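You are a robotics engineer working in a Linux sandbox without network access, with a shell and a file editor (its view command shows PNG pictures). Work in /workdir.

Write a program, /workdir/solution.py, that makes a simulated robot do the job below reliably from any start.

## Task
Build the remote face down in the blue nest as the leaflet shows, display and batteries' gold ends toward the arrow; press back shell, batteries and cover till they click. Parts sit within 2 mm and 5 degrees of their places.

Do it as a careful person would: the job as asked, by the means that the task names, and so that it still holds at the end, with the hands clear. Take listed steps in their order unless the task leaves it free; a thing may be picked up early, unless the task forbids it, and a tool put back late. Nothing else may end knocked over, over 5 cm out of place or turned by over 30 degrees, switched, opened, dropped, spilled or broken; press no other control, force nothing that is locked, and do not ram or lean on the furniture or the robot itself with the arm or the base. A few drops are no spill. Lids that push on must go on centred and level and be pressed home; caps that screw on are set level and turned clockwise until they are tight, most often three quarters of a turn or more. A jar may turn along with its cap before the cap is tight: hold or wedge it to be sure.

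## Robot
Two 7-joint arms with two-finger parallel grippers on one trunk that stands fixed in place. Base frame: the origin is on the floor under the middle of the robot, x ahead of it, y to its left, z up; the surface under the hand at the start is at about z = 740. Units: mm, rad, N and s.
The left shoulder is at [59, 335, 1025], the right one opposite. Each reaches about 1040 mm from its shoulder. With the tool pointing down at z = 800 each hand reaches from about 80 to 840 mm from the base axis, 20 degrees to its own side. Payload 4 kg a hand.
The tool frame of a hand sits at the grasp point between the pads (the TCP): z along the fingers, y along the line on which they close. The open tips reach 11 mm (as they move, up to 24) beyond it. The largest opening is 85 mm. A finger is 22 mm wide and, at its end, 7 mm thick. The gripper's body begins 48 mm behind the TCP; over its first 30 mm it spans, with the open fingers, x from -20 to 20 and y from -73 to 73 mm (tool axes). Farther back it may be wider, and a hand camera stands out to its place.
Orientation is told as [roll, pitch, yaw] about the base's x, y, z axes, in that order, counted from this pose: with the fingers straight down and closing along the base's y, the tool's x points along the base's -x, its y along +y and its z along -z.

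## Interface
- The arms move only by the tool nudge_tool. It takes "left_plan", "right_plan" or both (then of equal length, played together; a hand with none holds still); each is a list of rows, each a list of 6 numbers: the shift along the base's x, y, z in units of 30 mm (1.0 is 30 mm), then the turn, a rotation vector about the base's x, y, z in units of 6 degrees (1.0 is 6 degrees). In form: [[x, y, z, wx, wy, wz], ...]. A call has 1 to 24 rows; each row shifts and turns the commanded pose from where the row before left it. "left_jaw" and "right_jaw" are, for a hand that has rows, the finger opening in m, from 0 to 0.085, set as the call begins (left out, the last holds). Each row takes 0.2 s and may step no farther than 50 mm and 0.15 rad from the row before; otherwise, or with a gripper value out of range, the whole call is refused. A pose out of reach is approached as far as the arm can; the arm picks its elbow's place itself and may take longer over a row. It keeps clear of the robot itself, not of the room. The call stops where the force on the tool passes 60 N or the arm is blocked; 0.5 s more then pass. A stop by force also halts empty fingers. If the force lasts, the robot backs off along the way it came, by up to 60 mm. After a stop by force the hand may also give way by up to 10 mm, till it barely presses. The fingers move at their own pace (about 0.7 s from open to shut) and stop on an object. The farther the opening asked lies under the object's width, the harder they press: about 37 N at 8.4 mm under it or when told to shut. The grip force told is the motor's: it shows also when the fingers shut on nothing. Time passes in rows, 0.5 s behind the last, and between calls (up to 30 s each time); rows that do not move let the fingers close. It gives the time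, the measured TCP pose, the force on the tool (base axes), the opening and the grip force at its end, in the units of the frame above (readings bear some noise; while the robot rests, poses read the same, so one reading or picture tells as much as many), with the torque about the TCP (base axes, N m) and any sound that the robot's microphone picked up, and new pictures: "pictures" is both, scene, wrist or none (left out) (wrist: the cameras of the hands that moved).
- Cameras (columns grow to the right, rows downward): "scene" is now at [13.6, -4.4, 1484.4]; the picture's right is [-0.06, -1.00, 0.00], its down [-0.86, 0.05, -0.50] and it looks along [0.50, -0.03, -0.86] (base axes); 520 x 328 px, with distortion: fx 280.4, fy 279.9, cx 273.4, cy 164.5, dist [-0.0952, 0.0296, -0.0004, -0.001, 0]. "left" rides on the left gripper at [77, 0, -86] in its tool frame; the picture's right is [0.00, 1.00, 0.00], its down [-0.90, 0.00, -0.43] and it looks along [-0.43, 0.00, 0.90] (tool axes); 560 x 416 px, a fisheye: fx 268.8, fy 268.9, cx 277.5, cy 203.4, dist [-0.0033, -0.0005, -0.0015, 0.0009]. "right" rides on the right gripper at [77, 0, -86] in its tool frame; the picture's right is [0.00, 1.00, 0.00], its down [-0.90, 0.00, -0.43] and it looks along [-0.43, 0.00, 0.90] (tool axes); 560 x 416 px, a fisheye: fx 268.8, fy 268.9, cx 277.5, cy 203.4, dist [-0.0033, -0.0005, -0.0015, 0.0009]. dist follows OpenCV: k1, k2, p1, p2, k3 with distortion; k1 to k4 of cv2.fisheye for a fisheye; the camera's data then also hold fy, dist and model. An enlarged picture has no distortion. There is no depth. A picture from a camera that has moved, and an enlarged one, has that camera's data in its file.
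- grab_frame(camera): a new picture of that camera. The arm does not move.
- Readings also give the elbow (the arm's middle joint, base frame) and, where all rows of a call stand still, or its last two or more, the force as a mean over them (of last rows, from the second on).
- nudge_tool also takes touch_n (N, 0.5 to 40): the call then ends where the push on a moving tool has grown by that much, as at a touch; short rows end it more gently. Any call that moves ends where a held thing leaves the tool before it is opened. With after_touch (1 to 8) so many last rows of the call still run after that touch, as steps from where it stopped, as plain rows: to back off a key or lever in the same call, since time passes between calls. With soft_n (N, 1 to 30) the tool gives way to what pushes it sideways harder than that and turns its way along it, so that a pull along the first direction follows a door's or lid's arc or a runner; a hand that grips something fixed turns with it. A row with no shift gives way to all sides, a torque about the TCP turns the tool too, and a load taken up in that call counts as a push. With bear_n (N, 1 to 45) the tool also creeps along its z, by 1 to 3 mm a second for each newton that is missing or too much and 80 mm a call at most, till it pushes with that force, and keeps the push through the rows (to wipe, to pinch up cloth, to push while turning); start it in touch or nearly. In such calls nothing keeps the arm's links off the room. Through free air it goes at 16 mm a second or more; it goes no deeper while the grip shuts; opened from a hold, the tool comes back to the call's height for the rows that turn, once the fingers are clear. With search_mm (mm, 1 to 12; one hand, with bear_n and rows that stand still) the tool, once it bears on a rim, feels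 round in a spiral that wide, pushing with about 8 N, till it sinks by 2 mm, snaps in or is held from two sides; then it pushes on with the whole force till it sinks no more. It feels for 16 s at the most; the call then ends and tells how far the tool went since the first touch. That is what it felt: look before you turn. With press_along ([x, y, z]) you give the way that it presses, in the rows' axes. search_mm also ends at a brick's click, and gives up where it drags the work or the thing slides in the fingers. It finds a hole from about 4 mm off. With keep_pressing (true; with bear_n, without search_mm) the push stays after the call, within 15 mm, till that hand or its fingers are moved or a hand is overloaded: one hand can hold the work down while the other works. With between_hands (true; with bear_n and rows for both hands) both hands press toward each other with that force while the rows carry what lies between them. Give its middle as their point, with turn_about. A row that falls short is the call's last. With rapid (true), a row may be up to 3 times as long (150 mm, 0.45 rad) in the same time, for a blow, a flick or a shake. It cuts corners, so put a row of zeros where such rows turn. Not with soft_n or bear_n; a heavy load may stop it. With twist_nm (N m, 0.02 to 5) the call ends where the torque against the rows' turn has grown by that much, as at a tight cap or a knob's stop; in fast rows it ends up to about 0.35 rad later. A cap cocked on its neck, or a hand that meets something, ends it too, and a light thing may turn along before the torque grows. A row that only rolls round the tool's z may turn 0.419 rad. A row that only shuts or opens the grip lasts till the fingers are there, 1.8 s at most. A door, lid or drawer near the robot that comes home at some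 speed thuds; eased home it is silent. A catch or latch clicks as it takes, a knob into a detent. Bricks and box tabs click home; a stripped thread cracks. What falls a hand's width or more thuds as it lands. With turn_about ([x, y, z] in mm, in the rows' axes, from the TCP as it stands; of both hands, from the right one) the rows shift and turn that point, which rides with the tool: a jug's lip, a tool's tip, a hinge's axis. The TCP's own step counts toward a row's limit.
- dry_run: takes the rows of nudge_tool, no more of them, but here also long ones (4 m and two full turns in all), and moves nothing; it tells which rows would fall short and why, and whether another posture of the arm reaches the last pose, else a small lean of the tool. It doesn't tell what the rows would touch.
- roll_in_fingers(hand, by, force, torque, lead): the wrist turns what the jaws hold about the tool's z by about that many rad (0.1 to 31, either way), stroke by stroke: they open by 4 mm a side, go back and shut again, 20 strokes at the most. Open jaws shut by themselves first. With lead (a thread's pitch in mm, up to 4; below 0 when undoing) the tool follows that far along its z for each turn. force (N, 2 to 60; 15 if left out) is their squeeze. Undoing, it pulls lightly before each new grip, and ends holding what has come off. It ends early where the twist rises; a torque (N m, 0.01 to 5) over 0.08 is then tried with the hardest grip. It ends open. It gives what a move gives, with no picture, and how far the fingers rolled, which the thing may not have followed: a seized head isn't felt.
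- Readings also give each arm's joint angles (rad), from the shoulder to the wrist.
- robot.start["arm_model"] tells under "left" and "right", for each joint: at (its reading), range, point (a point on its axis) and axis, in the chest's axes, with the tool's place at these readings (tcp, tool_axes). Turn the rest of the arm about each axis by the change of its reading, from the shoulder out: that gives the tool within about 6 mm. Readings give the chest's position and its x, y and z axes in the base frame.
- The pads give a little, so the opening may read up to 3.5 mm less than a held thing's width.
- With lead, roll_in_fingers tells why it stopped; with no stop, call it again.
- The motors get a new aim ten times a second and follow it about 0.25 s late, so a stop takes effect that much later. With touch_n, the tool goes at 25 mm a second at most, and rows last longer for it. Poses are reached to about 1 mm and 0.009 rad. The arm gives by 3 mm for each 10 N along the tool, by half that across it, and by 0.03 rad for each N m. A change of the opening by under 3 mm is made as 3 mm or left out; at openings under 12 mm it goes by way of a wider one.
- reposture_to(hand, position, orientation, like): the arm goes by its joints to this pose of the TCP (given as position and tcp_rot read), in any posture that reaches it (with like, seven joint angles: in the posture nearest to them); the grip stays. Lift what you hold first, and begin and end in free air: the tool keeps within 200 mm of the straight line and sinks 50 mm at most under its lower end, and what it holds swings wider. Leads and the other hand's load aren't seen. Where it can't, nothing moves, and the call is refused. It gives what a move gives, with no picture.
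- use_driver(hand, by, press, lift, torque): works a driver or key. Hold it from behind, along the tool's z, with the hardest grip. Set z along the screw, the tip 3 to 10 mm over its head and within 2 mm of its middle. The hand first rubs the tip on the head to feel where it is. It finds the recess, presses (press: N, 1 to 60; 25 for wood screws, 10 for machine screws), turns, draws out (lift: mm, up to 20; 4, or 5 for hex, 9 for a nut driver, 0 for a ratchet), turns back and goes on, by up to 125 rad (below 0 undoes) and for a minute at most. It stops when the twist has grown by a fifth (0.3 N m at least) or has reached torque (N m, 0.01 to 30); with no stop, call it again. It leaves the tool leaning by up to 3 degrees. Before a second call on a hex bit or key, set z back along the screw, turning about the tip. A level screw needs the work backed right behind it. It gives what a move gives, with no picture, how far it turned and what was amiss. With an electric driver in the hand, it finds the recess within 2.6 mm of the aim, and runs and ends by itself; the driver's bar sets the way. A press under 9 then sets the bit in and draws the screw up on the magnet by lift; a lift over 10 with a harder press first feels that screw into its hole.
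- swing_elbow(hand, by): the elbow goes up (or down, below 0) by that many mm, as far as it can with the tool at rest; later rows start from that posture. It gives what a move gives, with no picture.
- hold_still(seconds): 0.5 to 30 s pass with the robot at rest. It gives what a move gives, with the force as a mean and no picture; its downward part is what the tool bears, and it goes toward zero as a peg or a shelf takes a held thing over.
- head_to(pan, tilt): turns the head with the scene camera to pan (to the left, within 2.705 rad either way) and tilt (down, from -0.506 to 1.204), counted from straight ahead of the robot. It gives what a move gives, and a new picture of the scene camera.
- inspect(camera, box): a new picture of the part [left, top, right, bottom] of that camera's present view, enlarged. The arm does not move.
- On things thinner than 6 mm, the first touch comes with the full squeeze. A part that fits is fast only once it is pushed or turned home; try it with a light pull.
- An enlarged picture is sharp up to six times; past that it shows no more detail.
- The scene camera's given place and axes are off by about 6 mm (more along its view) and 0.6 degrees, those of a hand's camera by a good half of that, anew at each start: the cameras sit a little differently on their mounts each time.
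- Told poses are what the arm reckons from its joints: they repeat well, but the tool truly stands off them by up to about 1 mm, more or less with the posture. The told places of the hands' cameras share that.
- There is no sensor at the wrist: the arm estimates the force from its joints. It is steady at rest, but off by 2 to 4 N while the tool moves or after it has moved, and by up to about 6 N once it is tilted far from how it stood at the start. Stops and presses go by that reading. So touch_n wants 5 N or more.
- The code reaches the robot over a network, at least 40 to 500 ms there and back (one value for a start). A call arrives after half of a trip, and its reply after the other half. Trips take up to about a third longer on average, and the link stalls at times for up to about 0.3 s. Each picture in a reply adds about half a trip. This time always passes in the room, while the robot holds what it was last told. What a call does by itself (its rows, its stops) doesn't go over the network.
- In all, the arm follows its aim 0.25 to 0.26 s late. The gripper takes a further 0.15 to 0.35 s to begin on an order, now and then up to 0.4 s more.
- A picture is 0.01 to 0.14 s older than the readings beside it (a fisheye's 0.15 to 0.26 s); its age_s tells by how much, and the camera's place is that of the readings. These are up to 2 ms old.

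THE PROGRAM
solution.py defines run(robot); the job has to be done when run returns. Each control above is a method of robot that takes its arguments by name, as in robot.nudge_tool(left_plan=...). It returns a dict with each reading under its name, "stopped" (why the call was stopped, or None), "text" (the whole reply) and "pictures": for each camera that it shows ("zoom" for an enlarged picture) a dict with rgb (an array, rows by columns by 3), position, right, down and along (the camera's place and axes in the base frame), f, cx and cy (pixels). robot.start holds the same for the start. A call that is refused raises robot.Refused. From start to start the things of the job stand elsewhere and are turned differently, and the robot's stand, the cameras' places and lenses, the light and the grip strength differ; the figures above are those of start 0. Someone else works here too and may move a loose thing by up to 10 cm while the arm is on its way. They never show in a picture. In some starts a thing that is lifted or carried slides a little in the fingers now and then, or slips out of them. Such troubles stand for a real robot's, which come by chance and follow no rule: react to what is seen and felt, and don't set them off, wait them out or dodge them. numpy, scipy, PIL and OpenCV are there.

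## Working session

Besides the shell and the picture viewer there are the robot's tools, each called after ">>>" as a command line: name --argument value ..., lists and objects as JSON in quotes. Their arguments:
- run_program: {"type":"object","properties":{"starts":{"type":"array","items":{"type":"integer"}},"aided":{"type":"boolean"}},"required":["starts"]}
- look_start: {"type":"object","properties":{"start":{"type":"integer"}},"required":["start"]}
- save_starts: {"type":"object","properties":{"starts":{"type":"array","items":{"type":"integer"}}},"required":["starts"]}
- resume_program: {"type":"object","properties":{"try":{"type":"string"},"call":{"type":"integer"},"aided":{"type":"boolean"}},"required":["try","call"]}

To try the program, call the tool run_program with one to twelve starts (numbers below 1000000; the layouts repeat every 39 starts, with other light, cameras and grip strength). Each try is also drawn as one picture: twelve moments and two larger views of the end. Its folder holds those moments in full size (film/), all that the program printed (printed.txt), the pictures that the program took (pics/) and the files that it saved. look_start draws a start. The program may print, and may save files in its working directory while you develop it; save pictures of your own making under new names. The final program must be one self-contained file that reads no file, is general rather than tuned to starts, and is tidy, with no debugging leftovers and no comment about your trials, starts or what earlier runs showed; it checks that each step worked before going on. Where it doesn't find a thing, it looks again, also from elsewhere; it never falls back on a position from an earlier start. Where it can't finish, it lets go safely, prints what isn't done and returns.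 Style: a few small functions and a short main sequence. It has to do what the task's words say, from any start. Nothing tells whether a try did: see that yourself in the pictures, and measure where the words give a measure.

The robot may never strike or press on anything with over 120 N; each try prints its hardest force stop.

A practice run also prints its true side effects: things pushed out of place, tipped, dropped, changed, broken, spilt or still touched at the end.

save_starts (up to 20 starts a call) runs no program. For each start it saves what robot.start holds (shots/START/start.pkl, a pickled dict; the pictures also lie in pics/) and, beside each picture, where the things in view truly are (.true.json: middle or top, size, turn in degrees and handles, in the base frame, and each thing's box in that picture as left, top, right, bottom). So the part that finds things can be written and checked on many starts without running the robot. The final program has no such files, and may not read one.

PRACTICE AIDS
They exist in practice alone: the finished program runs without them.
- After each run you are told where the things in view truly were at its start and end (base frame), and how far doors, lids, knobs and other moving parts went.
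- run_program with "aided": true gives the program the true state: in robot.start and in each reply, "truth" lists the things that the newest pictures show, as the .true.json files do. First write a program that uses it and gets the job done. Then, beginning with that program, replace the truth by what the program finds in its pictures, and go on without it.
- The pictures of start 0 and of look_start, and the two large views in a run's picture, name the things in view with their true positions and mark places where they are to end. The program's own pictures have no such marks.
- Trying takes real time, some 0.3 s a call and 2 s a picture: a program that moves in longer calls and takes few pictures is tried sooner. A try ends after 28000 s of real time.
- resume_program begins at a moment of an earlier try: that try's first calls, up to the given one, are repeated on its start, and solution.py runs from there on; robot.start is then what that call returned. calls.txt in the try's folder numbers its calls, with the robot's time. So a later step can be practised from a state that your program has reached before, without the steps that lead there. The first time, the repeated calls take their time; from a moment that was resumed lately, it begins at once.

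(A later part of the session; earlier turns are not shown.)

```bash
cd /workdir && cat src/5_task.py
```

```text
# ---------------------------------------------------------------- handling parts


@dataclass(eq=False)
class Grasp:
    """hand: the hand's pose in the part's frame."""
    arm: Arm
    hand: np.ndarray
    width: float
    cost: float = 0.0


def grip_pose(shape, grip, lean, roll=0.0):
    """The hand's pose in the part's frame, with both fingertips down at the best level."""
    x, y, yaw, width = grip
    hand = pose(x, y, 0, yaw) @ pose(roll=roll) @ pose(pitch=lean) @ pose(-np.clip(lean / 2, -8, 8), 0, tip(width) - 3)
    ends = carried(hand, fingertips(width, width))[:, 2].reshape(2, 4, -1)[:, 0]
    return raised(hand, shape.hold[0] - ends.min(1).max())


def grasps(bench, part, leans=(0, 12, -12, 22, -22, 32, -32)):
    """The ways to take the part where it lies, the best first."""
    found = []
    for grip in part.shape.grips:
        slope = six(part.pose @ pose(yaw=grip[2]))[5]
        for lean, roll in product(leans, (0, -slope / 2, -slope) if abs(slope) > 3 else (0,)):
            hand = part.pose @ grip_pose(part.shape, grip, lean, roll)
            rise = max(0, bench.clash(carried(hand, fingertips(grip[3], grip[3] + 6)), part))
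            hand = inv(part.pose) @ raised(hand, rise)
            cost = (8 * (rise / np.ptp(part.shape.hold)) ** 2 + norm(grip[:2]) / 40 + 2 * (lean / 30) ** 2 + 3 * (roll / 8) ** 2
                    + sum(6 * np.exp(-norm(six(inv(hand) @ tried)) / 20) for tried in part.failed))
            found += [Grasp(arm, hand, grip[3], cost + bench.strain(arm, part.pose @ hand)) for arm in bench.arms]
    return sorted((grasp for grasp in found if grasp.cost < np.inf), key=lambda grasp: grasp.cost)


def setting_cost(bench, part, grasp, goal, drop=0.0):
    """How awkward it is to set the part down at the goal with that grasp."""
    hand = goal @ grasp.hand
    falls = [max(0, bench.clash(finger, part)) for finger in np.split(carried(hand, fingertips(grasp.width, grasp.width + 5)), 2)]
    return bench.strain(grasp.arm, hand) + max(falls) / 2 + 6 * max(0, max(falls) - drop) + 10 * max(0, np.ptp(falls) - 0.8)


def pick(bench, part, grasp):
    """Grips the part, after a last look from right above it."""
    arm = grasp.arm
    part.failed.append(grasp.hand)
    bench.travel(arm, raised(part.pose @ grasp.hand, 40), grasp.width + 22)
    view = arm.look(part.pose[:3, 3], 2 * max(part.shape.size) + 40)
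    seen, agreement = best_fit([view], part.shape, part.pose, (1, 1, 0.1, 1, 0.1, 0.1))
    if agreement < 0.35:
        raise Setback(f'the {part.name} has moved')
    hand = seen @ grasp.hand
    arm.move(raised(hand, 28), opening=grasp.width + 6, rest=3)
    arm.move(raised(hand, 14), raised(hand, -0.7 * min(3, len(part.failed))), step=4, touch_n=7)
    arm.move(opening=grasp.width - (4 if grasp.width > 15 else 8), rest=5)
    if abs(arm.opening - grasp.width + 0.3) > 2:
        let_go(arm, grasp.width + 6)
        raise Setback(f'the grip on the {part.name} missed')
    bench.held = part, grasp
    part.failed.pop()
    held = inv(arm.pose) @ seen
    grasp.hand = inv(pose(y=-carried(held, [*grasp.hand[:2, 3], 0])[1]) @ held)


def carry(bench, goal, height):
    """Lifts the held part gently and brings it over the goal."""
    _, grasp = bench.held
    grasp.arm.move(raised(grasp.arm.aim, 12), step=4)
    bench.travel(grasp.arm, raised(goal @ grasp.hand, height))


def let_go(arm, opening):
    arm.move(opening=opening, rest=4)
    arm.move(raised(arm.aim, 15), step=5)


def release(bench, goal):
    part, grasp = bench.held
    part.pose, bench.held = goal, None
    let_go(grasp.arm, grasp.width + 5)


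def lower(bench, goal):
    """Lowers the held part onto the goal and lets go. If the fingers land first, they are eased off before they open."""
    _, grasp = bench.held
    arm, hand = grasp.arm, goal @ grasp.hand
    arm.move(raised(hand, -3), step=2, touch_n=6)
    if arm.pose[2, 3] > hand[2, 3] + 2:
        arm.move(raised(hand, arm.pose[2, 3] - hand[2, 3] + 1))
    release(bench, goal)


def slot_in(bench, goal):
    """Lowers the held window into its slot; where it meets the rim, lifts it and tries a little to the side."""
    part, grasp = bench.held
    for x, y in [(0, 0)] + sorted(product((0, 0.6, -0.6, 1.2, -1.2), (0, 0.7, -0.7)), key=norm):
        hand = pose(x, y) @ goal @ grasp.hand
        for _ in range(2):
            grasp.arm.move(raised(hand, 4.5), step=4, rest=2)
        grasp.arm.move(raised(hand, -2), step=2, touch_n=6)
        if grasp.arm.pose[2, 3] < hand[2, 3] + 1.3:
            return release(bench, goal)
    raise Setback(f'the {part.name} did not go into its slot')


def measure_grip(bench):
    """Sees how the held part sits in the fingers. Gives the view, with the part blanked."""
    part, grasp = bench.held
    shape, guess = part.shape, grasp.arm.pose @ inv(grasp.hand)
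    along, aside, _ = abs(carried(inv(grasp.hand), shape.edges[:, :3])).T
    squash = 1 - abs(grasp.hand[:2, 1]) * max(0, 1 - grasp.arm.opening / grasp.width) * (shape is KEYPAD)
    view = grasp.arm.look(guess[:3, 3], 200)
    free = ((along > 16) | (aside < grasp.width / 2 - 0.7)) & view.shows(carried(guess, shape.edges[:, [0, 1, 3]]))
    shape = replace(shape, edges=shape.edges[free] * [*squash, 1, 1, 1, 1, 1])
    sway = shape.sway / 8
    seen, agreement = fit([view], shape, guess, (2, 1.2, 0.7, 0.5), (1.5, 0.7, 0.3, 1.5, sway, sway / 2))
    slid, better = fit([view], shape, guess, (8, 5, 3, 2, 1.2, 0.7, 0.5), (6, 2, min(4, max(shape.size) / 15), 8, 6 * sway, 2 * sway))
    if better > agreement + 0.15:
        seen, agreement = slid, better
    if agreement < 0.3:
        raise Setback(f'the {part.name} is not in the fingers as it should be')
    grasp.hand = inv(seen) @ view.hand
    view.blank(shape, seen)
    return view


def insert(bench, seat):
    """Brings the held part over its seat, lines it up by sight and sets it in."""
    part, grasp = bench.held
    goal = raised(seat, part.proud)
    carry(bench, goal, 26)
    for height in (11, 8):
        goal = raised(inv(drift(bench, [measure_grip(bench)])) @ seat, part.proud)
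        if setting_cost(bench, part, grasp, goal, part.drop + 2) > 25:
            raise Setback(f'the {part.name} cannot be set in as it is held')
        grasp.arm.move(raised(goal @ grasp.hand, height), step=8, rest=2)
    (slot_in if part.shape in WINDOWS else lower)(bench, goal)


def free_spots(bench, part, room, yaws=(0, 90, -90, 180)):
    """Level poses on the bare table before the trays, with that much room at the part's sides."""
    length, width, _ = np.add(part.shape.size, (22, room, 0))
    outline = np.array(spots(np.linspace(-length, length, 15), np.linspace(-width, width, 13), 0.5))
    poses = [pose(x, y, TABLE, yaw) for x in np.arange(420, bench.nest[0, 3] - 120, 35) for y in range(-280, 281, 35) for yaw in yaws]
    return [raised(T, -part.shape.underside[0, 2]) for T in poses if bench.clash(carried(T, outline), part) < 0]


def best_way(bench, part, options, goals, drop=0.0, worth=lambda goal: 0):
    """The cost, grasp and goal that go best together."""
    ways = [(grasp.cost + setting_cost(bench, part, grasp, goal, drop) + worth(goal), grasp, goal) for grasp in options for goal in goals]
    return min(ways, key=lambda way: way[0], default=(np.inf, None, None))


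def set_aside(bench, part, goals=None):
    """Moves the part, or the one in the fingers, to one of the goals or any free spot that both arms reach."""
    def worth(goal):
        return norm(goal[:2, 3] - [450, 0]) / 150 + abs(six(goal)[3]) / 90
    options = [bench.held[1]] if bench.held else grasps(bench, part)[:8]
    goals = goals or free_spots(bench, part, 22) or free_spots(bench, part, 15)
    cost, grasp, goal = best_way(bench, part, options, sorted(goals, key=worth)[:60], 6, worth)
    if cost == np.inf:
        raise Setback(f'there is no way to move the {part.name} aside')
    if not bench.held:
        pick(bench, part, grasp)
    carry(bench, goal, 22)
    lower(bench, goal)


def fetch(bench, part):
    """Takes the part to its seat; or, if no grasp suits both places, to a spot from where one will."""
    options = grasps(bench, part)
    if norm(bench.offset(part, part.pose)[:3]) < 5 and not any(grasp.cost < 8 for grasp in options):
        return coax(bench, part)
    seats = bench.seats(part)
    cost, grasp, goal = best_way(bench, part, options, [raised(seat, part.proud) for seat in seats], part.drop)
    if not options or cost > options[0].cost + 12:
        return set_aside(bench, part)
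    pick(bench, part, grasp)
    insert(bench, raised(goal, -part.proud))


def reach_to_press(bench, point):
    """Brings the shut fingertips of the handier arm over a point. Gives that arm and its pose at the point."""
    ways = [(arm, pose(*point) @ grip_pose(RIM, (0, 0, yaw, 0), lean)) for arm in bench.arms
            for yaw in six(bench.shell)[3] + np.array([0, 180]) for lean in (0, 12, -12, 22, -22, 32, -32)]
    arm, hand = min(ways, key=lambda way: bench.strain(*way) + way[0].distance(way[1]) / 800)
    bench.travel(arm, raised(hand, 25), 0)
    arm.move(raised(hand, 5), step=10, rest=2)
    return arm, hand


def press(bench, part):
    arm, hand = reach_to_press(bench, carried(part.pose, [0, 0, part.shape.size[2]]))
    clicks = arm.clicks
    arm.move(raised(hand, -38), step=2, touch_n=36)
    arm.move(raised(hand, 15), step=6)
    part.clicked |= arm.clicks > clicks
    part.pose = raised(part.pose, -part.proud) if part.clicked else part.pose


def coax(bench, part):
    """Slides a part that lies nearly in its seat the rest of the way, under the fingertips."""
    arm, hand = reach_to_press(bench, carried(part.pose, [0, 0, part.shape.size[2]]))
    arm.move(raised(hand, -8), step=2, touch_n=7)
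    x, y, _, yaw, _, _ = bench.offset(part, part.pose)
    pressing = raised(arm.aim, -2.5)
    centre = pose(*pressing[:3, 3])
    arm.move(pressing, pose(-x, -y) @ centre @ pose(yaw=-yaw) @ inv(centre) @ pressing, step=0.7, rest=2)
    arm.move(raised(arm.aim, 20), step=4)
    part.pose = min(bench.seats(part), key=lambda seat: norm(seat - part.pose))


def stand_up(bench, part):
    """Takes the fallen window with the hand lying low on its side, swings it upright and sets it down."""
    def roomy(arm, hand):
        lane = [(32, y, z) for y in range(-70, 71, 20) for z in range(40, 161, 20)]
        return bench.strain(arm, hand) < 9 and bench.clash(carried(hand, lane), part) < 0

    def suits(T):
        return any(roomy(arm, T @ grip_pose(part.shape, grip, 68)) for arm in bench.arms for grip in part.shape.grips)
    options = [grasp for grasp in grasps(bench, part, [68]) if roomy(grasp.arm, part.pose @ grasp.hand)]
    goals = [part.pose @ pose(z=5.7, pitch=pitch) @ pose(z=-2) for pitch in (83, -83)]
    cost, grasp, goal = best_way(bench, part, options, goals, 1)
    if cost > 25:
        return set_aside(bench, part, [T for T in free_spots(bench, part, 22, (90, -90)) if suits(T)])
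    upright = part.pose
    pick(bench, part, grasp)
    carry(bench, goal, 22)
    lower(bench, goal)
    part.shape, part.pose = WINDOW, upright


def untangle(bench, host, display):
    """Lifts a part away from the display, unless the two are wedged into each other."""
    caught = inv(host.pose) @ display.pose
    set_aside(bench, host, free_spots(bench, host, 45))
    if examine(bench, display, host.pose @ caught) and tangled(host, display):
        raise Hopeless(f'the display is wedged in the {host.name}')


# ---------------------------------------------------------------- the job


def lies_on(a, b):
    """Whether a part lies on another."""
    points = carried(inv(b.pose) @ a.pose, a.shape.underside)
    within = (abs(points[:, :2]) < np.subtract(b.shape.size[:2], 1)).all(1)
    return within.any() and points[within, 2].mean() > b.shape.underside[0, 2] + 1


def tangled(host, display):
    """Whether a thin part may be caught in the display."""
    points = carried(inv(host.pose) @ display.pose, display.shape.underside)
    within = (abs(points[:, :2]) < np.subtract(host.shape.size[:2], 1)).all(1)
    return display.shape is DISPLAY and host.shape in (FRONT, BOARD) and within.any()


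def on_nest(bench, part):
    return (abs(carried(inv(bench.nest) @ part.pose, part.shape.underside)[:, :2]) < [84, 38]).all(1).any()


def rides(part, shell):
    return shell.shape is FRONT and norm(six(inv(shell.pose @ part.seat) @ part.pose)[:4]) < 3


def in_the_way(bench, part):
    """A loose part that lies on the nest or on this part or is tangled with it, if there is one."""
    return next((other for other in bench.others(part) if not other.done and not rides(other, part)
                 and (on_nest(bench, other) or lies_on(other, part) or tangled(other, part) or tangled(part, other))), None)


def clear_away(bench, part, blocker):
    locate(bench, blocker)
    if in_the_way(bench, part) is not blocker:
        return
    if tangled(part, blocker):
        untangle(bench, part, blocker)
    elif tangled(blocker, part):
        untangle(bench, blocker, part)
    else:
        set_aside(bench, blocker)


def resting(bench, part):
    """Whether the part lies on its seat, ready to be pressed."""
    x, y, z, yaw, pitch, roll = bench.offset(part, part.pose)
    return np.hypot(x, y) < 2.2 and z < part.proud + 2.5 and abs(yaw) < 4 + 2 * part.shape.rolls and np.hypot(pitch, roll) < 12


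def seated(bench, part):
    x, y, z, yaw, pitch, roll = bench.offset(part, part.pose)
    if part.proud:
        return part.clicked and resting(bench, part) and z < part.proud / 2 + 1.5
    return np.hypot(x, y) < 1.8 and abs(z) < 1.3 and abs(yaw) < 3.5 and np.hypot(pitch, roll) < 4.2


def advance(bench, part):
    """Looks at the part and takes the next action that brings it nearer to its seat."""
    locate(bench, part)
    blocker = in_the_way(bench, part)
    if blocker:
        clear_away(bench, part, blocker)
    elif part.shape is FALLEN_WINDOW:
        stand_up(bench, part)
    elif seated(bench, part):
        part.done = True
        if part.shape in (FRONT, BACK):
            bench.set_shell(part.pose)
    elif part.proud and resting(bench, part):
        press(bench, part)
    else:
        fetch(bench, part)


def recover(bench):
    """After a setback, puts down what is still held and frees the hands."""
    if bench.held:
        part, grasp = bench.held
        part.failed.append(grasp.hand)
        grasp.arm.move(rest=3)
        if grasp.arm.opening > grasp.width - 2.5:
            return set_aside(bench, part)
        x, y, _, yaw, _, _ = six(grasp.arm.pose @ inv(grasp.hand))
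        part.pose, bench.held = pose(x, y, TABLE + 6, yaw), None


def attempt(bench, action, *things):
    """Runs an action. Tells whether it went through."""
    try:
        action(bench, *things)
    except (Setback, bench.robot.Refused) as setback:
        print('Setback:', setback)
        return False
    return True


def build(bench):
    if not any(attempt(bench, take_stock, shift) for shift in (0, 45, -45)):
        raise Hopeless('not everything was found')
    while part := next((part for part in bench.parts if not part.done), None):
        part.tries += 1
        if part.tries > 14:
            raise Hopeless(f'the {part.name} would not go in')
        if attempt(bench, recover):
            attempt(bench, advance, part)


def withdraw(bench):
    """Lets go of what is still held and takes the hands away."""
    if not attempt(bench, recover) and bench.held:
        _, grasp = bench.held
        below = grasp.arm.aim @ inv(grasp.hand)
        attempt(bench, lower, raised(below, TABLE - below[2, 3]))
    for arm in bench.arms if bench.nest is not None else ():
        attempt(bench, Bench.park, arm)


def run(robot):
    bench = Bench(robot)
    try:
        build(bench)
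    except Hopeless as reason:
        print('Giving up:', reason)
    withdraw(bench)
    missing = [part.name for part in bench.parts if not part.done]
    print('Not in place: ' + ', '.join(missing) if missing else 'The remote is built.')
```

```bash
cd /workdir && cat src/4_bench.py src/3_arm.py
```

```text
# ---------------------------------------------------------------- the bench


@dataclass(eq=False)
class Part:
    """seat: its place in the front shell's frame. proud: how much higher it rests until it is pressed home.
    drop: how far above its seat the fingers may have to stop. pose: where it was last seen."""
    name: str
    shape: Shape
    seat: np.ndarray
    proud: float = 0.0
    drop: float = 0.0
    pose: np.ndarray = None
    done: bool = False
    clicked: bool = False
    tries: int = 0
    viewpoint: np.ndarray = 0
    failed: list = field(default_factory=list)


class Bench:
    """What is known of the room, and the ways of the arms through it."""

    def __init__(self, robot):
        self.robot, self.arms = robot, [Arm(robot, 'left'), Arm(robot, 'right')]
        self.nest = self.leaflet = self.shell = self.held = None
        self.parts = [
            Part('front shell', FRONT, pose()),
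            Part('display', DISPLAY, pose(45.5, 0, 0.7), drop=4),
            Part('keypad', KEYPAD, pose(-13, 0, -0.9), drop=5),
            Part('infrared window', WINDOW, pose(72.3, 0, 2)),
            Part('circuit board', BOARD, pose(-1, 0, 5)),
            Part('back shell', BACK, pose(0, 0, 4.6), proud=2),
            Part('first battery', BATTERY, pose(-46, 12, 14), proud=5),
            Part('second battery', BATTERY, pose(-46, -12, 14), proud=5),
            Part('battery cover', COVER, pose(-45, 0, 15.2), proud=2)]

    def other(self, arm):
        return self.arms[arm is self.arms[0]]

    def others(self, *parts):
        return [other for other in self.parts if other not in parts and other.pose is not None]

    def seats(self, part):
        return [self.shell @ part.seat @ pose(yaw=yaw) for yaw in ((0, 180) if part.shape.twin else (0,))]

    def offset(self, part, T):
        """How a pose lies relative to the part's seat: x, y, z, yaw, pitch and roll."""
        return min((six(inv(seat) @ T) for seat in self.seats(part)), key=lambda off: abs(off[3]))

    def set_shell(self, T):
        x, y, _, yaw, _, _ = six(T)
        self.shell = pose(x, y, self.nest[2, 3], yaw)

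    def clash(self, points, *parts):
        """How far the points would have to rise to clear all but those parts."""
        near = [other for other in self.others(*parts) if norm(points[:, :2] - other.pose[:2, 3], axis=1).min() < 85]
        return max([sunk(points, self.nest, FIXTURES)] + [sunk(points, other.pose, other.shape.boxes) for other in near])

    def intrusion(self, T):
        """How far a hand reaches into the leaflet; below 0 if it is clear."""
        x, y, z = carried(inv(self.leaflet) @ T, np.r_[BULK, spots((-11, 11), (-45, 45), -15)]).T
        return np.min([x - LEAFLET_SLOPE * z, 215 - abs(y), 265 - z], axis=0).max()

    def parking(self, arm):
        return pose(370, 280 * arm.side + self.nest[1, 3] / 2, 1020, 20 * arm.side)

    def strain(self, arm, T):
        """How awkward a pose is for an arm; infinite if it cannot take it."""
        bulk = carried(T, BULK)
        other = self.parking(self.other(arm))[:2, 3] - [30, 0]
        if not arm.reaches(T) or norm(bulk[:, :2] - other, axis=1).min() < 150 or sunk(bulk, self.nest, FIXTURES, 5) > -8:
            return np.inf
        intrusion, wall = self.intrusion(T), 615 - arm.side * (arm.elbow(T)[1] - self.nest[1, 3])
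        if intrusion > -10 or wall < 70 or not (10 < arm.bend(T) < 110 or arm.side * T[1, 2] > 0.85):
            return np.inf
        tight = max(0, intrusion + 35) / 5 + max(0, 130 - wall) / 15 + max(0, norm(arm.wrist(T)) - 690) / 50
        return (tilt(T) / 30) ** 2 + tight - arm.side * T[1, 3] / 1000

    def roomy(self, arm, T):
        """The nearest pose from which the hand can turn all the way round."""
        x, y, z = cruising(T)[:3, 3]
        out = np.array([min(x, self.nest[0, 3] - 40), np.clip(y, self.nest[1, 3] - 330, self.nest[1, 3] + 330)]) - arm.shoulder[:2]
        swing = 310 * np.sin(np.radians(tilt(T)))
        out *= np.clip(norm(out), min(320 + swing, 510), max(700 - swing, 510)) / norm(out)
        return pose(*(arm.shoulder[:2] + out), z, *six(T)[3:])

    def travel(self, arm, T, opening=None, alone=True):
        """Goes up, across and down to a pose, with the other arm out of the way."""
        if alone:
            self.park(self.other(arm))
        if arm.awry:
            clear = self.roomy(arm, arm.aim)
            arm.move(cruising(arm.aim), raised(clear, max(0, CRUISE + 80 - clear[2, 3])), step=20, touch_n=30)
            arm.unfold()
        start, end = arm.unwound(cruising(arm.aim)), arm.unwound(cruising(T))
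        grazing = self.leaflet is not None and max(self.intrusion(pose(*way)) for way in np.linspace(start, end, 20)) > -10
        detour = [self.roomy(arm, arm.aim), self.roomy(arm, T)] if grazing or abs(end[3] - start[3]) > 25 else []
        arm.move(cruising(arm.aim), *detour, cruising(T), T, opening=opening, rest=2)

    def park(self, arm):
        if norm(arm.aim[:3, 3] - self.parking(arm)[:3, 3]) > 10:
            self.travel(arm, self.parking(arm), alone=False)


# ---------------------------------------------------------------- finding things


def plans_of(bench, views):
    """The views from above, for the part of the table that the leaflet does not hide."""
    def allowed(eye, points):
        eye, ends = (carried(inv(bench.leaflet), p) @ [[1, 0, 0], [0, 1, 0], [-LEAFLET_SLOPE, 0, 1]] for p in (eye, points))
        crossing = eye + (ends - eye) * eye[0] / np.minimum(eye[0] - ends[..., :1], -1)
        hidden = (ends[..., 0] > 0) & (abs(crossing[..., 1]) < 215) & (crossing[..., 2] < 275)
        return ~hidden & (abs(points[..., :2] - bench.nest[:2, 3]) < [390, 600]).all(-1)
    return [Plan(view, allowed) for view in views]


def spot_nest(bench):
    """A first idea of where the nest is, from the head."""
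    for pan in (0.0, 0.3, -0.3):
        bench.robot.head_to(pan=pan, tilt=0.87)
        view = View(bench.robot.inspect(camera='scene', box=[150, 44, 390, 284])['pictures']['zoom'])
        for score, T in Plan(view, lambda eye, points: points[..., 0] < 820).search(NEST, 1):
            if score > 0.4:
                bench.nest = pose(*T[:3, 3])
                return
    raise Setback('the nest was not found')


def overlook(bench, arm, point, turn=15):
    """A wide view from high above a point of the table."""
    out = point - arm.shoulder[:2]
    out *= np.clip(norm(out), 300, 580) / norm(out)
    camera = pose(*(out + arm.shoulder[:2]), TABLE + 350, np.degrees(np.arctan2(out[1], out[0])) + turn * arm.side)
    bench.travel(arm, camera @ pose(77, 0, -86), 85)
    return arm.look(carried(camera, [110, 0, -350]), 460)


def survey(bench, shift=0):
    return [overlook(bench, arm, bench.nest[:2, 3] + [x + shift, (y + shift) * arm.side])
            for arm in bench.arms for x, y in ((-190, 330), (-10, 330), (-10, 110), (-190, 110))]


def spot_leaflet(bench, views):
    """Finds the middle of the leaflet's foot, by the white within its outline."""
    feet = [bench.nest @ pose(x, y, -12, yaw) for x, y, yaw in product(range(80, 230, 7), range(-192, 193, 12), range(-21, 22, 3))]

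    def whiteness(inset):
        rim = spots([inset], range(-200, 201, 20), max(0, inset) / LEAFLET_SLOPE)
        rim += [(z * LEAFLET_SLOPE, (210 - inset) * side, z) for z in range(10, 135, 13) for side in (1, -1)]
        points = np.array([carried(foot, rim) for foot in feet])
        shown = [view.shows(points) for view in views]
        white = sum(sample(colour_share(view.tints, 'white'), view.pixels(points)) * mask for view, mask in zip(views, shown))
        return (white / np.maximum(sum(shown), 1)).mean(1)
    scores = whiteness(4) - whiteness(-7)
    if scores.max() < 0.25:
        raise Setback('the leaflet was not found')
    bench.leaflet = feet[scores.argmax()]


def viewpoint(bench, arm, target, turn, aside, distance=175):
    """A pose from which the hand's camera looks down at a point, leaning toward the shoulder as far as is needed."""
    out = target - arm.shoulder
    frame = pose(*target, np.degrees(np.arctan2(out[1], out[0])))
    hand = pose(yaw=turn * arm.side) @ pose(77 - 0.22 * distance, aside, distance - 86)
    return min((frame @ pose(pitch=-lean) @ hand for lean in range(0, 41, 4)), key=lambda T: bench.strain(arm, T))


def close_views(bench, part, target, size):
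    """Two views of a point from side by side: by the arm that has it easiest, but not as the part was last looked at."""
    ways = []
    for arm, turn, middle in product(bench.arms, (30, 105, 180, 255), (0, 45, -45)):
        poses = [viewpoint(bench, arm, target, turn, middle + aside) for aside in (-42, 42)]
        cost = sum(bench.strain(arm, T) for T in poses) + arm.distance(poses[0]) / 400 + abs(middle) / 45
        ways.append((cost + 2 * (norm(poses[0] - part.viewpoint) < 10), arm, poses))
    cost, arm, poses = min(ways, key=lambda way: way[0])
    part.viewpoint, views = poses[0], []
    for T in poses if cost < np.inf else ():
        bench.travel(arm, T, 85)
        views.append(arm.look(target, size))
    return views


def measure_nest(bench, plans):
    """Sets both hands' cameras right on the nest, and takes the nest's pose from them."""
    found = candidates(plans, NEST)
    if not found:
        raise Setback('the nest was not found')
    x, y, _, yaw, _, _ = six(found[0][1])
    bench.nest, seen = pose(x, y, TABLE + 12, yaw), []
    for arm in bench.arms:
        views = []
        for turn, aside, distance in ((30, 0, 260), (30, -30, 175), (120, 0, 175), (210, 30, 175), (295, 0, 175)):
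            T = viewpoint(bench, arm, bench.nest[:3, 3], turn, aside, distance)
            if bench.strain(arm, T) < np.inf:
                bench.travel(arm, T, 85)
                views.append(arm.look(bench.nest[:3, 3], 230))
        seen.append(calibrate(arm, views, bench.nest))
    bench.nest = bench.shell = seen[0] @ pose(*six(inv(seen[0]) @ seen[1]) / 2)


def leads(bench, part, plans):
    """Where the plans' views may show the part, the likeliest first: score, shape and pose."""
    found = []
    for shape in (WINDOW, FALLEN_WINDOW) if part.shape in WINDOWS else (part.shape,):
        for score, T in candidates(plans, shape):
            within = [other for other in bench.others(part) if sunk(T[None, :3, 3], other.pose, other.shape.boxes) > -999]
            taken = any(other.shape is shape for other in within)
            doubtful = bool(within) and shape is not DISPLAY
            if not taken and all(norm(T[:3, 3] - lead[2][:3, 3]) > 8 or lead[1] is not shape for lead in found):
                found.append((score / (1 + doubtful), shape, T))
    return sorted((lead for lead in found if lead[0] > 0.12), key=lambda lead: -lead[0])


def drift(bench, views):
    """What to apply to poses from these views so that the nest in them comes to lie on the known one."""
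    return bench.nest @ inv(fit(views, NEST, bench.nest, (2, 1.2, 0.7, 0.5), (0.7, 0.7, 0.5, 0.2, 0.1, 0.1))[0])


def examine(bench, part, guess):
    """Looks closely where the part should be. Tells whether it was there."""
    at_nest = norm(guess[:2, 3] - bench.nest[:2, 3]) < 85
    views = close_views(bench, part, (bench.nest if at_nest else guess)[:3, 3], 230 if at_nest else 2 * max(part.shape.size) + 70)
    if not views:
        return False
    if at_nest and part.shape not in (BACK, COVER):
        follow_shell(bench, views)

    def check(shape, T):
        seen = IN_PLACE.get(shape, shape) if norm(bench.offset(part, T)[:4]) < 4 else shape
        T, agreement = best_fit(views, seen, T, (5, 5, seen.bob, 8, seen.sway, seen.sway))
        buried = soft(sunk(carried(T, shape.underside), bench.nest, FIXTURES, -2), 2, 4)
        return agreement * (0.6 + 0.4 * colour_score(views, seen, T)) * (1 - 0.4 * buried), shape, T
    best = check(part.shape, guess)
    if best[0] < 0.7:
        found = leads(bench, part, plans_of(bench, views))[:4]
        best = max([best] + [check(shape, T) for _, shape, T in found], key=lambda lead: lead[0])
    if best[0] < 0.42:
        return False
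    _, part.shape, part.pose = best
    if at_nest:
        part.pose = drift(bench, views) @ part.pose
    return True


def follow_shell(bench, views):
    """Updates where the front shell sits within the play of the nest. If it is gone, the work begins anew."""
    front, back = (next(part for part in bench.parts if part.shape is shape) for shape in (FRONT, BACK))
    if front.done:
        shape, seat = (BACK, back.seat) if back.done else (RIM, front.seat)
        shift = drift(bench, views)
        T, agreement = fit(views, shape, inv(shift) @ bench.shell @ seat, (1.5, 1, 0.7, 0.5), (1, 1, 0.2, 0.6, 0.05, 0.05))
        if agreement > 0.38:
            bench.set_shell(shift @ T)
        elif not back.done:
            for part in bench.parts:
                part.pose, part.done = None if part.done and part is not front else part.pose, False
            bench.shell = bench.nest
            raise Setback('the front shell has left the nest')


def locate(bench, part):
    """Finds the part: where it was last seen, else round there, else anywhere on the table."""
    last = part.pose
    if last is not None and examine(bench, part, last):
        return
    part.pose = None
    for shift in (0, 60) if last is None else (None, 0, 60):
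        if shift is None:
            arm = min(bench.arms, key=lambda arm: norm(arm.shoulder - last[:3, 3]))
            views = [overlook(bench, arm, last[:2, 3] + [-70, y]) for y in (-50, 50)]
        else:
            views = survey(bench, shift)
        for _, part.shape, T in leads(bench, part, plans_of(bench, views))[:3]:
            if examine(bench, part, T):
                return
    raise Setback(f'the {part.name} was not found')


def take_stock(bench, shift):
    """Finds the nest and all parts."""
    for arm in bench.arms:
        arm.unfold()
    spot_nest(bench)
    views = survey(bench, shift)
    spot_leaflet(bench, views)
    measure_nest(bench, plans_of(bench, views))
    plans, unsure = plans_of(bench, views), []
    for part in sorted(bench.parts, key=lambda part: -part.shape.size[0]):
        score, part.shape, part.pose = (leads(bench, part, plans) or [(0, part.shape, None)])[0]
        if score < 0.3:
            unsure.append(part)
    for part in unsure:
        locate(bench, part)


# ---------------------------------------------------------------- the arms

CRUISE = TABLE + 84     # of the TCP: what hangs from the fingers then clears all parts
MOUNT = pose(-77, 0, 86, 90, 0, 154.5)
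BULK = np.array(spots((-20, 20), (-73, 0, 73), 48) + spots((-100, -55), (-28, 28), 68) + spots((-100, -55), (-28, 28), 105)
                + [point for z in (90, 150, 310) for point in spots((-42, 42), (-42, 42), z)], float)


class Setback(Exception):
    """A step did not work; it may after another look."""


class Hopeless(Exception):
    """The job cannot be finished."""


def fingertips(width, opening):
    """Points on the ends of the fingers as they shut from an opening to a width; first one finger's, then the other's."""
    profile = [(-11, 14), (-11, 3), (-10, 0.8), (-8, 0), (-4, 0), (0, 0), (4, 0), (8, 0), (10, 0.8), (11, 3), (11, 14)]
    ys = np.linspace(width / 2 + 0.5, opening / 2 + 7, 4)
    return np.array([(x, side * y, z - tip(width)) for side in (1, -1) for y in ys for x, z in profile])


def sunk(points, T, boxes, margin=1.0):
    """How far the points would have to rise to clear the boxes of a thing at T; below 0 if they are clear."""
    x, y, z = carried(inv(T), points).T[:, :, None]
    x0, x1, y0, y1, top = boxes.T
    return np.where((x > x0 - margin) & (x < x1 + margin) & (y > y0 - margin) & (y < y1 + margin), top - z, -999).max()


def cruising(T):
    return raised(T, max(0.0, CRUISE - T[2, 3]))


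class Arm:
    """One arm with its camera. aim is the pose that it was last told to take; awry, that it needs a new posture."""

    def __init__(self, robot, name):
        self.robot, self.name, self.side = robot, name, 1 if name == 'left' else -1
        self.shoulder = np.array([60.0, 330.0 * self.side, 1025.0])
        self.lens, self.camera_error = robot.start['pictures'][name], np.eye(4)
        self.clicks, self.awry = 0, False
        self.read(robot.start)
        self.aim = self.pose

    def read(self, reply):
        self.pose = pose(*reply[self.name + '_position'], *np.degrees(reply[self.name + '_tcp_rot'])[::-1])
        self.opening = reply[self.name + '_grip_width']
        self.clicks += 'snap' in reply['text'] or 'click' in reply['text']
        self.awry |= reply[self.name + '_joint angles'][5] < 0
        return reply

    def wrist(self, T):
        return carried(T, [0, 0, 309.5]) - self.shoulder

    def twist(self, T):
        """The wrist's bearing from the shoulder, and the hand's turn from there within the last joint's range."""
        x, y, _ = self.wrist(T)
        bearing = np.degrees(np.arctan2(y, x))
        return bearing, (self.side * (six(T)[3] - bearing) + 18) % 360 - 18

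    def reaches(self, T):
        return all(300 < norm(self.wrist(way)) < 724 for way in (T, cruising(T))) and 10 < self.twist(T)[1] < 315

    def elbow(self, T):
        """Where the elbow will be: it swings outward when the hand leans that way or is little twisted."""
        reach = norm(self.wrist(T))
        axis = self.wrist(T) / reach
        out = np.cross([0, 0, self.side], axis) / norm(axis[:2])
        up = np.cross(axis, out) * self.side
        swing = 0.35 * np.arctan2(T[:3, 2] @ out, T[:3, 2] @ up) + np.radians(21 - 0.18 * self.twist(T)[1])
        along = (421 ** 2 - 314 ** 2 + reach ** 2) / (2 * reach)
        return self.shoulder + along * axis + np.sqrt(421 ** 2 - along ** 2) * (np.cos(swing) * up + np.sin(swing) * out)

    def bend(self, T):
        """By how much the hand points lower than the forearm. The wrist cannot be led through 0."""
        forearm = self.shoulder + self.wrist(T) - self.elbow(T)
        left = np.cross([0, 0, 1], self.wrist(T)) / norm(self.wrist(T)[:2])
        return np.degrees(np.arctan2(np.cross(T[:3, 2], forearm) @ left, -T[:3, 2] @ forearm))

    def unwound(self, T):
        bearing, turn = self.twist(T)
        return np.r_[T[:3, 3], bearing + self.side * turn, six(T)[4:]]

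    def distance(self, T):
        return norm(self.unwound(T) - self.unwound(self.aim))

    def unfold(self):
        """Takes a ready posture with the elbow up, from whatever posture the arm is in."""
        self.awry = False
        for x, y, z, yaw in ((400, 270, 1020, 0.17), (430, 150, 1100, 1.6), (450, 300, 1150, 3.0), (330, 330, 1100, 0.5)):
            with suppress(self.robot.Refused):
                self.read(self.robot.reposture_to(hand=self.name, position=[x, y * self.side, z], orientation=[0, 0, yaw * self.side],
                                                  like=[-0.2, 0.25, -0.6, 1.8, 0.15, 1.2, 2.7 - yaw]))
                break
        self.aim = self.pose

    def rows(self, goals, step):
        rows = []
        for here, there in zip([self.aim, *goals], goals):
            start = self.unwound(here)
            way = self.unwound(there) - start
            count = int(np.ceil(max(norm(way[:3]) / step, abs(way[3:]).sum() / 7.5, 0.1)))
            poses = [pose(*start + np.round(way * i / count, 1)) for i in range(count + 1)]
            rows += [[*(b[:3, 3] - a[:3, 3]) / 30, *Rotation.from_matrix(b[:3, :3] @ a[:3, :3].T).as_rotvec(degrees=True) / 6]
                     for a, b in zip(poses, poses[1:])]
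        return rows

    def move(self, *goals, opening=None, step=40.0, rest=0, **settings):
        """Goes through the goals in straight lines. Gives the last reply."""
        rows = self.rows(goals, step) + [[0.0] * 6] * rest
        if opening is not None:
            settings[self.name + '_jaw'] = float(np.clip(opening, 0, 85)) / 1000
        for first in range(0, len(rows), 24):
            reply = self.read(self.robot.nudge_tool(**{self.name + '_plan': rows[first:first + 24]}, **settings))
            if reply['stopped']:
                break
        aim = goals[-1] if goals else self.aim
        off = six(inv(aim) @ self.pose)
        feeling = 'touch_n' in settings
        if reply['stopped'] or not feeling and (norm(off[:3]) > 4 or norm(off[3:]) > 2):
            self.aim = self.pose
        else:
            self.aim = aim if feeling else aim @ pose(*off / 2)
        if not feeling and (reply['stopped'] or norm(off[:3]) > 15 or norm(off[3:]) > 10):
            self.awry |= not reply['stopped']
            raise Setback(f'the {self.name} arm did not get through: {reply["stopped"]}')
        return reply

    def look(self, target, size):
        """An enlarged picture of a patch round the target."""
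        x, y, z = carried(inv(self.pose @ MOUNT), target)
        aside = max(np.hypot(x, y), 1e-6)
        middle = np.array([self.lens['cx'], self.lens['cy']]) + self.lens['f'] * np.arctan2(aside, z) * np.array([x, y]) / aside
        half = np.clip(self.lens['f'] * np.arctan(size / 2 / np.hypot(aside, z)), 47, 165)
        middle = np.clip(middle, half, np.array(self.lens['rgb'].shape[1::-1]) - half)
        reply = self.robot.inspect(camera=self.name, box=[int(v) for v in (*middle - half, *middle + half)])
        return View(reply['pictures']['zoom'], self)
```

```bash
cd /workdir && cat src/1_shapes.py
```

```text
"""Builds the remote control in the blue nest, in the order of the leaflet.

Lengths are in mm, angles in degrees, poses are 4 x 4 matrices in the base frame. A part's frame has x toward the
end that goes to the arrow, z up and its origin in the middle of its underside. A hand's frame sits at the TCP, with
z up along the gripper, y along the closing line and the camera toward -x.
"""
from contextlib import suppress
from dataclasses import dataclass, field, replace
from functools import cached_property
from itertools import product

import cv2
import numpy as np
from numpy.linalg import inv, norm
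from scipy.spatial.transform import Rotation

TABLE = 740.0
LEAFLET_SLOPE = 0.51    # it leans back by that much for each mm of its height

# ---------------------------------------------------------------- poses


def pose(x=0.0, y=0.0, z=0.0, yaw=0.0, pitch=0.0, roll=0.0):
    T = np.eye(4)
    T[:3, :3] = Rotation.from_euler('xyz', [roll, pitch, yaw], degrees=True).as_matrix()
    T[:3, 3] = x, y, z
    return T


def six(T):
    """The arguments of pose() that give T."""
    return np.r_[T[:3, 3], Rotation.from_matrix(T[:3, :3]).as_euler('xyz', degrees=True)[::-1]]


def carried(T, points):
    return np.asarray(points, float) @ T[:3, :3].T + T[:3, 3]


def raised(T, by):
    return pose(z=by) @ T


def tilt(T):
    return np.degrees(np.arccos(np.clip(T[2, 2], -1, 1)))


def tip(opening):
    """How far the fingertips reach below the TCP."""
    return 57.5 * np.cos(np.arcsin((opening - 11) / 115)) - 33.0


# ---------------------------------------------------------------- the parts, as seen from above
# An edge sample is x, y, lower z, upper z, the outward normal's x and y, and how the inside differs from the outside.
ANY, LIGHT, DARK, RED, GREEN, GOLD = range(6)
CONTRASTS = np.array([(0, 0, 0), (1, 1, 1), (-1, -1, -1), (3, -3, 0), (-3, 3, 0), (1.5, 1.5, -3)]) / 3


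def line(a, b, low, high, shade, step=3.0):
    a, b = np.array(a, float), np.array(b, float)
    count = max(1, round(norm(b - a) / step))
    dx, dy = (b - a) / norm(b - a)
    return [(*(a + (b - a) * (i + 0.5) / count), low, high, dy, -dx, shade) for i in range(count)]


def rect(x0, x1, y0, y1, low, high, shade, corner=0.7, step=3.0):
    (x0, x1), (y0, y1) = sorted((x0, x1)), sorted((y0, y1))
    cx, cy = min(corner, (x1 - x0) / 4), min(corner, (y1 - y0) / 4)
    sides = (((x0 + cx, y0), (x1 - cx, y0)), ((x1, y0 + cy), (x1, y1 - cy)),
             ((x1 - cx, y1), (x0 + cx, y1)), ((x0, y1 - cy), (x0, y0 + cy)))
    return [s for a, b in sides if norm(np.subtract(a, b)) > 1.5 for s in line(a, b, low, high, shade, step)]


def disc(x, y, radius, low, high, shade, count=8):
    turns = np.arange(count) * 2 * np.pi / count
    return [(x + radius * c, y + radius * s, low, high, c, s, shade) for c, s in zip(np.cos(turns), np.sin(turns))]


def hole(samples):
    return [(x, y, low, high, -nx, -ny, shade) for x, y, low, high, nx, ny, shade in samples]


def spots(xs, ys, z):
    return [(x, y, z) for x, y in product(xs, ys)]


def nest_edges():
    found = rect(-94.6, 94.6, -44.7, 44.7, -12, -2.7, ANY, 3, 4)
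    for a, b, c in (((87.3, -8.5), (94, 0), (87.3, 8.5)), ((11.8, -43.2), (41, -37), (11.8, -30.8))):
        found += line(a, b, -2, -2, GOLD, 2) + line(b, c, -2, -2, GOLD, 2) + line(c, a, -2, -2, GOLD, 2)
    return found


def front_edges():
    found = rect(-76.55, 76.55, -25.3, 25.3, 0, 4.6, LIGHT, 6, 4)
    keys = [(26.83, 64.15, -15.2, 15.2), (5.03, 18.11, -6.54, 6.54)]
    for side in (1, -1):
        keys += [(5.03, 18.11, 10.87 * side, 19.46 * side), (-8.3, -1.5, 1.2 * side, 16.75 * side)]
    keys += [(x - 3.2, x + 3.2, y - 5.47, y + 5.47) for x in (-18.39, -29.19, -39.99) for y in (-12.76, 0, 12.76)]
    return found + [s for key in keys for s in hole(rect(*key, 2, 2, LIGHT, 1, 4))]


def keypad_edges():
    rows = [(24.7, (-15.18, 0, 15.18)), (8.2, (-9, 9))] + [(x, (-12.78, 0, 12.78)) for x in (-5.3, -16.1, -26.9)]
    dots = [s for x, ys in rows for y in ys for s in disc(x, y, 1.93, 6, 6, DARK)]
    return dots + rect(-33.3, 33.7, -21.25, 21.25, 4, 6, ANY, 4)


def component_edges(step):
    found = rect(23.54, 35.66, -6.06, 6.06, 1.2, 2.7, ANY, 1, step) + disc(4.56, 0, 4, 1.2, 12.1, ANY, 16 // step)
    return found + [s for side in (1, -1) for s in rect(-56.7, -49.6, 9 * side, 15 * side, 1.3, 1.3, ANY, 0.7, step)]


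def display_edges(frame, foil):
    return (rect(-22, 22, -19, 19, 2, 4.5, frame, 2) + rect(-13.95, 19.15, -16, 16, 4.5, 4.5, foil, 1, 2)
            + rect(-21, -15.95, -15, 15, 4.5, 4.5, RED, 0.7, 2))


def board_edges():
    holes = [s for side in (1, -1) for s in hole(disc(-62.4, 12.9 * side, 1.95, 0, 1.2, ANY))]
    return rect(-69.5, 65.45, -21.45, 21.45, 0, 1.2, ANY, 1) + component_edges(2) + holes


def back_edges():
    found = [(x, y, 0, 16.2 if x > -10 else 10.4, *rest) for x, y, _, _, *rest in
             rect(-76.5, 76.5, -25.3, 25.3, 0, 0, LIGHT, 6, 4)]
    for side in (1, -1):
        found += hole(rect(-68.66, -23.28, 6.28 * side, 17.66 * side, 10.6, 10.6, LIGHT, 3, 4))
    found += rect(-63.45, -62.15, -4.16, 4.16, 10.6, 10.6, DARK, 0.5, 2)
    found += rect(-29.99, -28.69, -4.16, 4.16, 10.6, 10.6, DARK, 0.5, 2)
    found += rect(-33.5, -25.18, -0.65, 0.65, 10.6, 10.6, DARK, 0.5, 2)
    return found + rect(12.1, 48, -16, 16, 16.8, 16.8, ANY, 1, 4)


def window_edges(half, height, bevel):
    found = []
    for side in (1, -1):
        found += line((half * side, -8 * side), (half * side, 8 * side), 0, height, RED, 1.5)
        found += line(((half - 1) * side, 9 * side), ((1 - half) * side, 9 * side), bevel, height - bevel, RED, half / 8)
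    return found


def battery_edges():
    found = []
    for a, b, shade in ((-21, -8, GREEN), (6, 9.5, GREEN), (11.5, 18.5, GOLD)):
        found += line((a, -5.2), (b, -5.2), 0, 0, shade, 1.2) + line((b, 5.2), (a, 5.2), 0, 0, shade, 1.2)
    for turn in np.radians(np.linspace(-50, 50, 9)):
        y, z = 5.2 * np.sin(turn), 5.2 * np.cos(turn)
        found += [(11.15, y, z, z, -1, 0, GOLD), (20.7, y, z, z, 1, 0, GOLD), (-21.2, y, z, z, -1, 0, GREEN)]
    return found


def both_sides(*boxes):
    return [box for x0, x1, y0, y1, top in boxes for box in ((x0, x1, y0, y1, top), (x0, x1, -y1, -y0, top))]


def across(width, xs, y=0.0, yaws=(0, 180)):
    return [(x, y, yaw, width) for x, yaw in product(xs, yaws)]


@dataclass(eq=False)
class Shape:
    """size: half length, half width, height. colours: points on it by the colour that they have.
    grips: x, y, yaw and width. hold: from the best to the highest level of the fingertips in a grip.
    boxes: its bulk, each from x to x, from y to y and up to a top.
    sway and bob: how far from level, and from the height at which it is thought to be, it is likely to lie.
    twin: it looks and fits the same after half a turn. rolls: it is a cylinder about x, with its origin on the axis."""
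    size: tuple
    edges: list
    colours: dict = field(default_factory=dict)
    grips: list = ()
    hold: tuple = (0, 0)
    boxes: list = ()
    sway: float = 10.0
    bob: float = 5.0
    twin: bool = False
    rolls: bool = False

    def __post_init__(self):
        length, width, height = self.size
        self.edges = np.array(self.edges, float)
        self.boxes = np.array(self.boxes if len(self.boxes) else [(-length, length, -width, width, height)], float)
        self.underside = np.array(spots(*(np.linspace(-half, half, 3 + int(half / 2)) for half in (length, width)),
                                        -height if self.rolls else 0))


NEST = Shape(
    (94.6, 44.7, 4), nest_edges(),
    {'blue': spots(range(-80, 81, 20), (-30, 0, 30), -2), 'gold': [(90, 0, -2), (17, -37, -2), (24, -37, -2)]},
    boxes=both_sides((-94.6, 94.6, 0, 44.7, -2), (-73, 73, 21.6, 25.2, 0), (78, 85.6, 10.7, 19.2, 4),
                     (-85.6, -78, 10.7, 19.2, 4), (49, 66.8, 26.8, 34.4, 4), (-66.8, -49, 26.8, 34.4, 4)))
FRONT = Shape(
    (76.55, 25.3, 4.6), front_edges(), {'white': spots((-70, -62, -54, 22, 70), (-17, 0, 17), 2) + spots((35, 55), (-20, 20), 2)},
    across(50.6, (0, -12, 12, -24, 24, -36, 36, -55, 55)), (0.3, 1.1),
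    both_sides((-76.5, 76.5, 0, 25.3, 2), (-76.5, 76.5, 23.6, 25.3, 4.6), (-76.5, -74.8, 0, 25.3, 4.6), (69, 76.5, 0, 25.3, 4.6),
               (44, 54, 21.7, 23.6, 8.4), (-61, -51, 21.7, 23.6, 8.4), (-66, -60.5, 10, 16, 8.4)))
RIM = Shape(FRONT.size, rect(-76.55, 76.55, -25.3, 25.3, 0, 4.6, LIGHT, 6, 2))
DISPLAY = Shape(
    (22, 19, 4.5), display_edges(ANY, ANY), {'orange': spots([-18.5], range(-12, 13, 4), 4.5)},
    across(38, (-14, -10, 0, 10)) + across(44, [0], 0, (90, -90)), (0.3, 1.3))
KEYPAD = Shape(
    (33.5, 21.25, 6), keypad_edges(), {'grey': spots((-21.5, -10.7, 1.5, 16), (-16, -6, 6, 16), 6)},
    across(42.5, (0, -10, 10, -20, 20)) + [grip for y in (0, -10, 10) for grip in across(67, [0], y, (90, -90))], (0.7, 2.3))
WINDOW = Shape(
    (2, 9, 11), window_edges(2, 11, 0), {'red': spots([0], range(-6, 7, 3), 11)},
    across(18, [0]), (4, 6.5), sway=1.5, twin=True)
FALLEN_WINDOW = Shape(
    (5.5, 9, 4), window_edges(5.5, 4, 0.8), {'red': spots((-3, 3), (-6, 0, 6), 3)},
    [(2.5, 0, 0, 18), (-2.5, 0, 180, 18)], (0.2, 0.8), sway=1.5, twin=True)
WINDOWS = WINDOW, FALLEN_WINDOW
BOARD = Shape(
    (69.5, 21.45, 1.2), board_edges(), {'green': spots((-42, -28, -14, 16, 44, 58), (-16, 8, 16), 1.2)},
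    across(8, [4.56], 0, range(0, 360, 20)), (4.5, 7.5),
    [(-69.5, 69, -21.45, 21.45, 1.2), (0.5, 8.6, -4, 4, 12.1), (23.5, 35.7, -6, 6, 2.7)])
BACK = Shape(
    (76.5, 25.3, 16.8), back_edges(), {'white': spots((-3, 6, 55, 68), (-16, 0, 16), 16.8) + spots((-72, -55, -40, -18), [0], 10.6)},
    across(50.6, (6, -6, 18, -18, 30, -30)), (3, 6.5), [(-76.5, 76.5, -25.3, 25.3, 10.6), (-12.8, 76.5, -25.3, 25.3, 16.8)])
BATTERY = Shape(
    (22.25, 5.25, 5.25), battery_edges(), {'gold': spots((15, 19), [0], 2), 'green': spots((-16, -4, 8), [0], 2)},
    across(10.5, (0, -12, 12, -18.5, 18.5)), (-3, -1.2), sway=2, rolls=True)
COVER = Shape(
    (31.3, 25.05, 6.2), rect(-31.3, 31.3, -25.05, 25.05, 0, 5.6, LIGHT, 6, 2),
    {'white': spots((-25, -8, 8, 25), (-19, 0, 19), 6.2), 'other': spots((-38, 38), (-15, 0, 15), 3) + spots((-20, 0, 20), (-32, 32), 3)},
    across(50.1, (0, -10, 10, -18, 18)) + [grip for y in (0, -12, 12) for grip in across(62.6, [0], y, (90, -90))], (0.5, 2.3),
    twin=True)

# In their seats these parts look different, as their outlines run close to their neighbours'.
IN_PLACE = {
    DISPLAY: replace(DISPLAY, edges=display_edges(DARK, LIGHT), bob=2, sway=3),
    WINDOW: replace(WINDOW, edges=rect(-1.9, 1.9, -8.9, 8.9, 11, 11, ANY, 1, 0.8), bob=0.3),
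    BOARD: replace(BOARD, edges=component_edges(1)),
    COVER: replace(COVER, edges=rect(-31.3, 31.3, -25.05, 25.05, 5.6, 5.6, LIGHT, 6, 2), colours={}, bob=1, sway=1)}

# What is fixed round the nest, in its frame: table, trays, screw tabs, battery cradles, rests, bin and walls.
FIXTURES = np.array(
    [*NEST.boxes, (-900, 900, -900, 900, -12)]
    + both_sides((-92.5, 92.5, 104, 329, -8), (-11, 11, 45, 67, -7), (-11, 11, 82, 104, -7), (-11, 11, 329, 351, -7))
    + [(-54, -42, y + side - 1.2, y + side + 1.2, 4.7) for y in (-215.7, -290.7) for side in (-6.9, 6.9)]
    + [(-65.5, 65.5, 111, 159, 0), (-80, -20, 197, 233, 0), (33, 67, 202, 228, 0), (-55, 55, 281, 307, 0),
       (24.5, 75.5, -240, -190, 0), (44, 56, -298.5, -285.5, 0), (155, 400, 380, 560, 125)]
    + both_sides((-900, 900, 612, 900, 900)))
```

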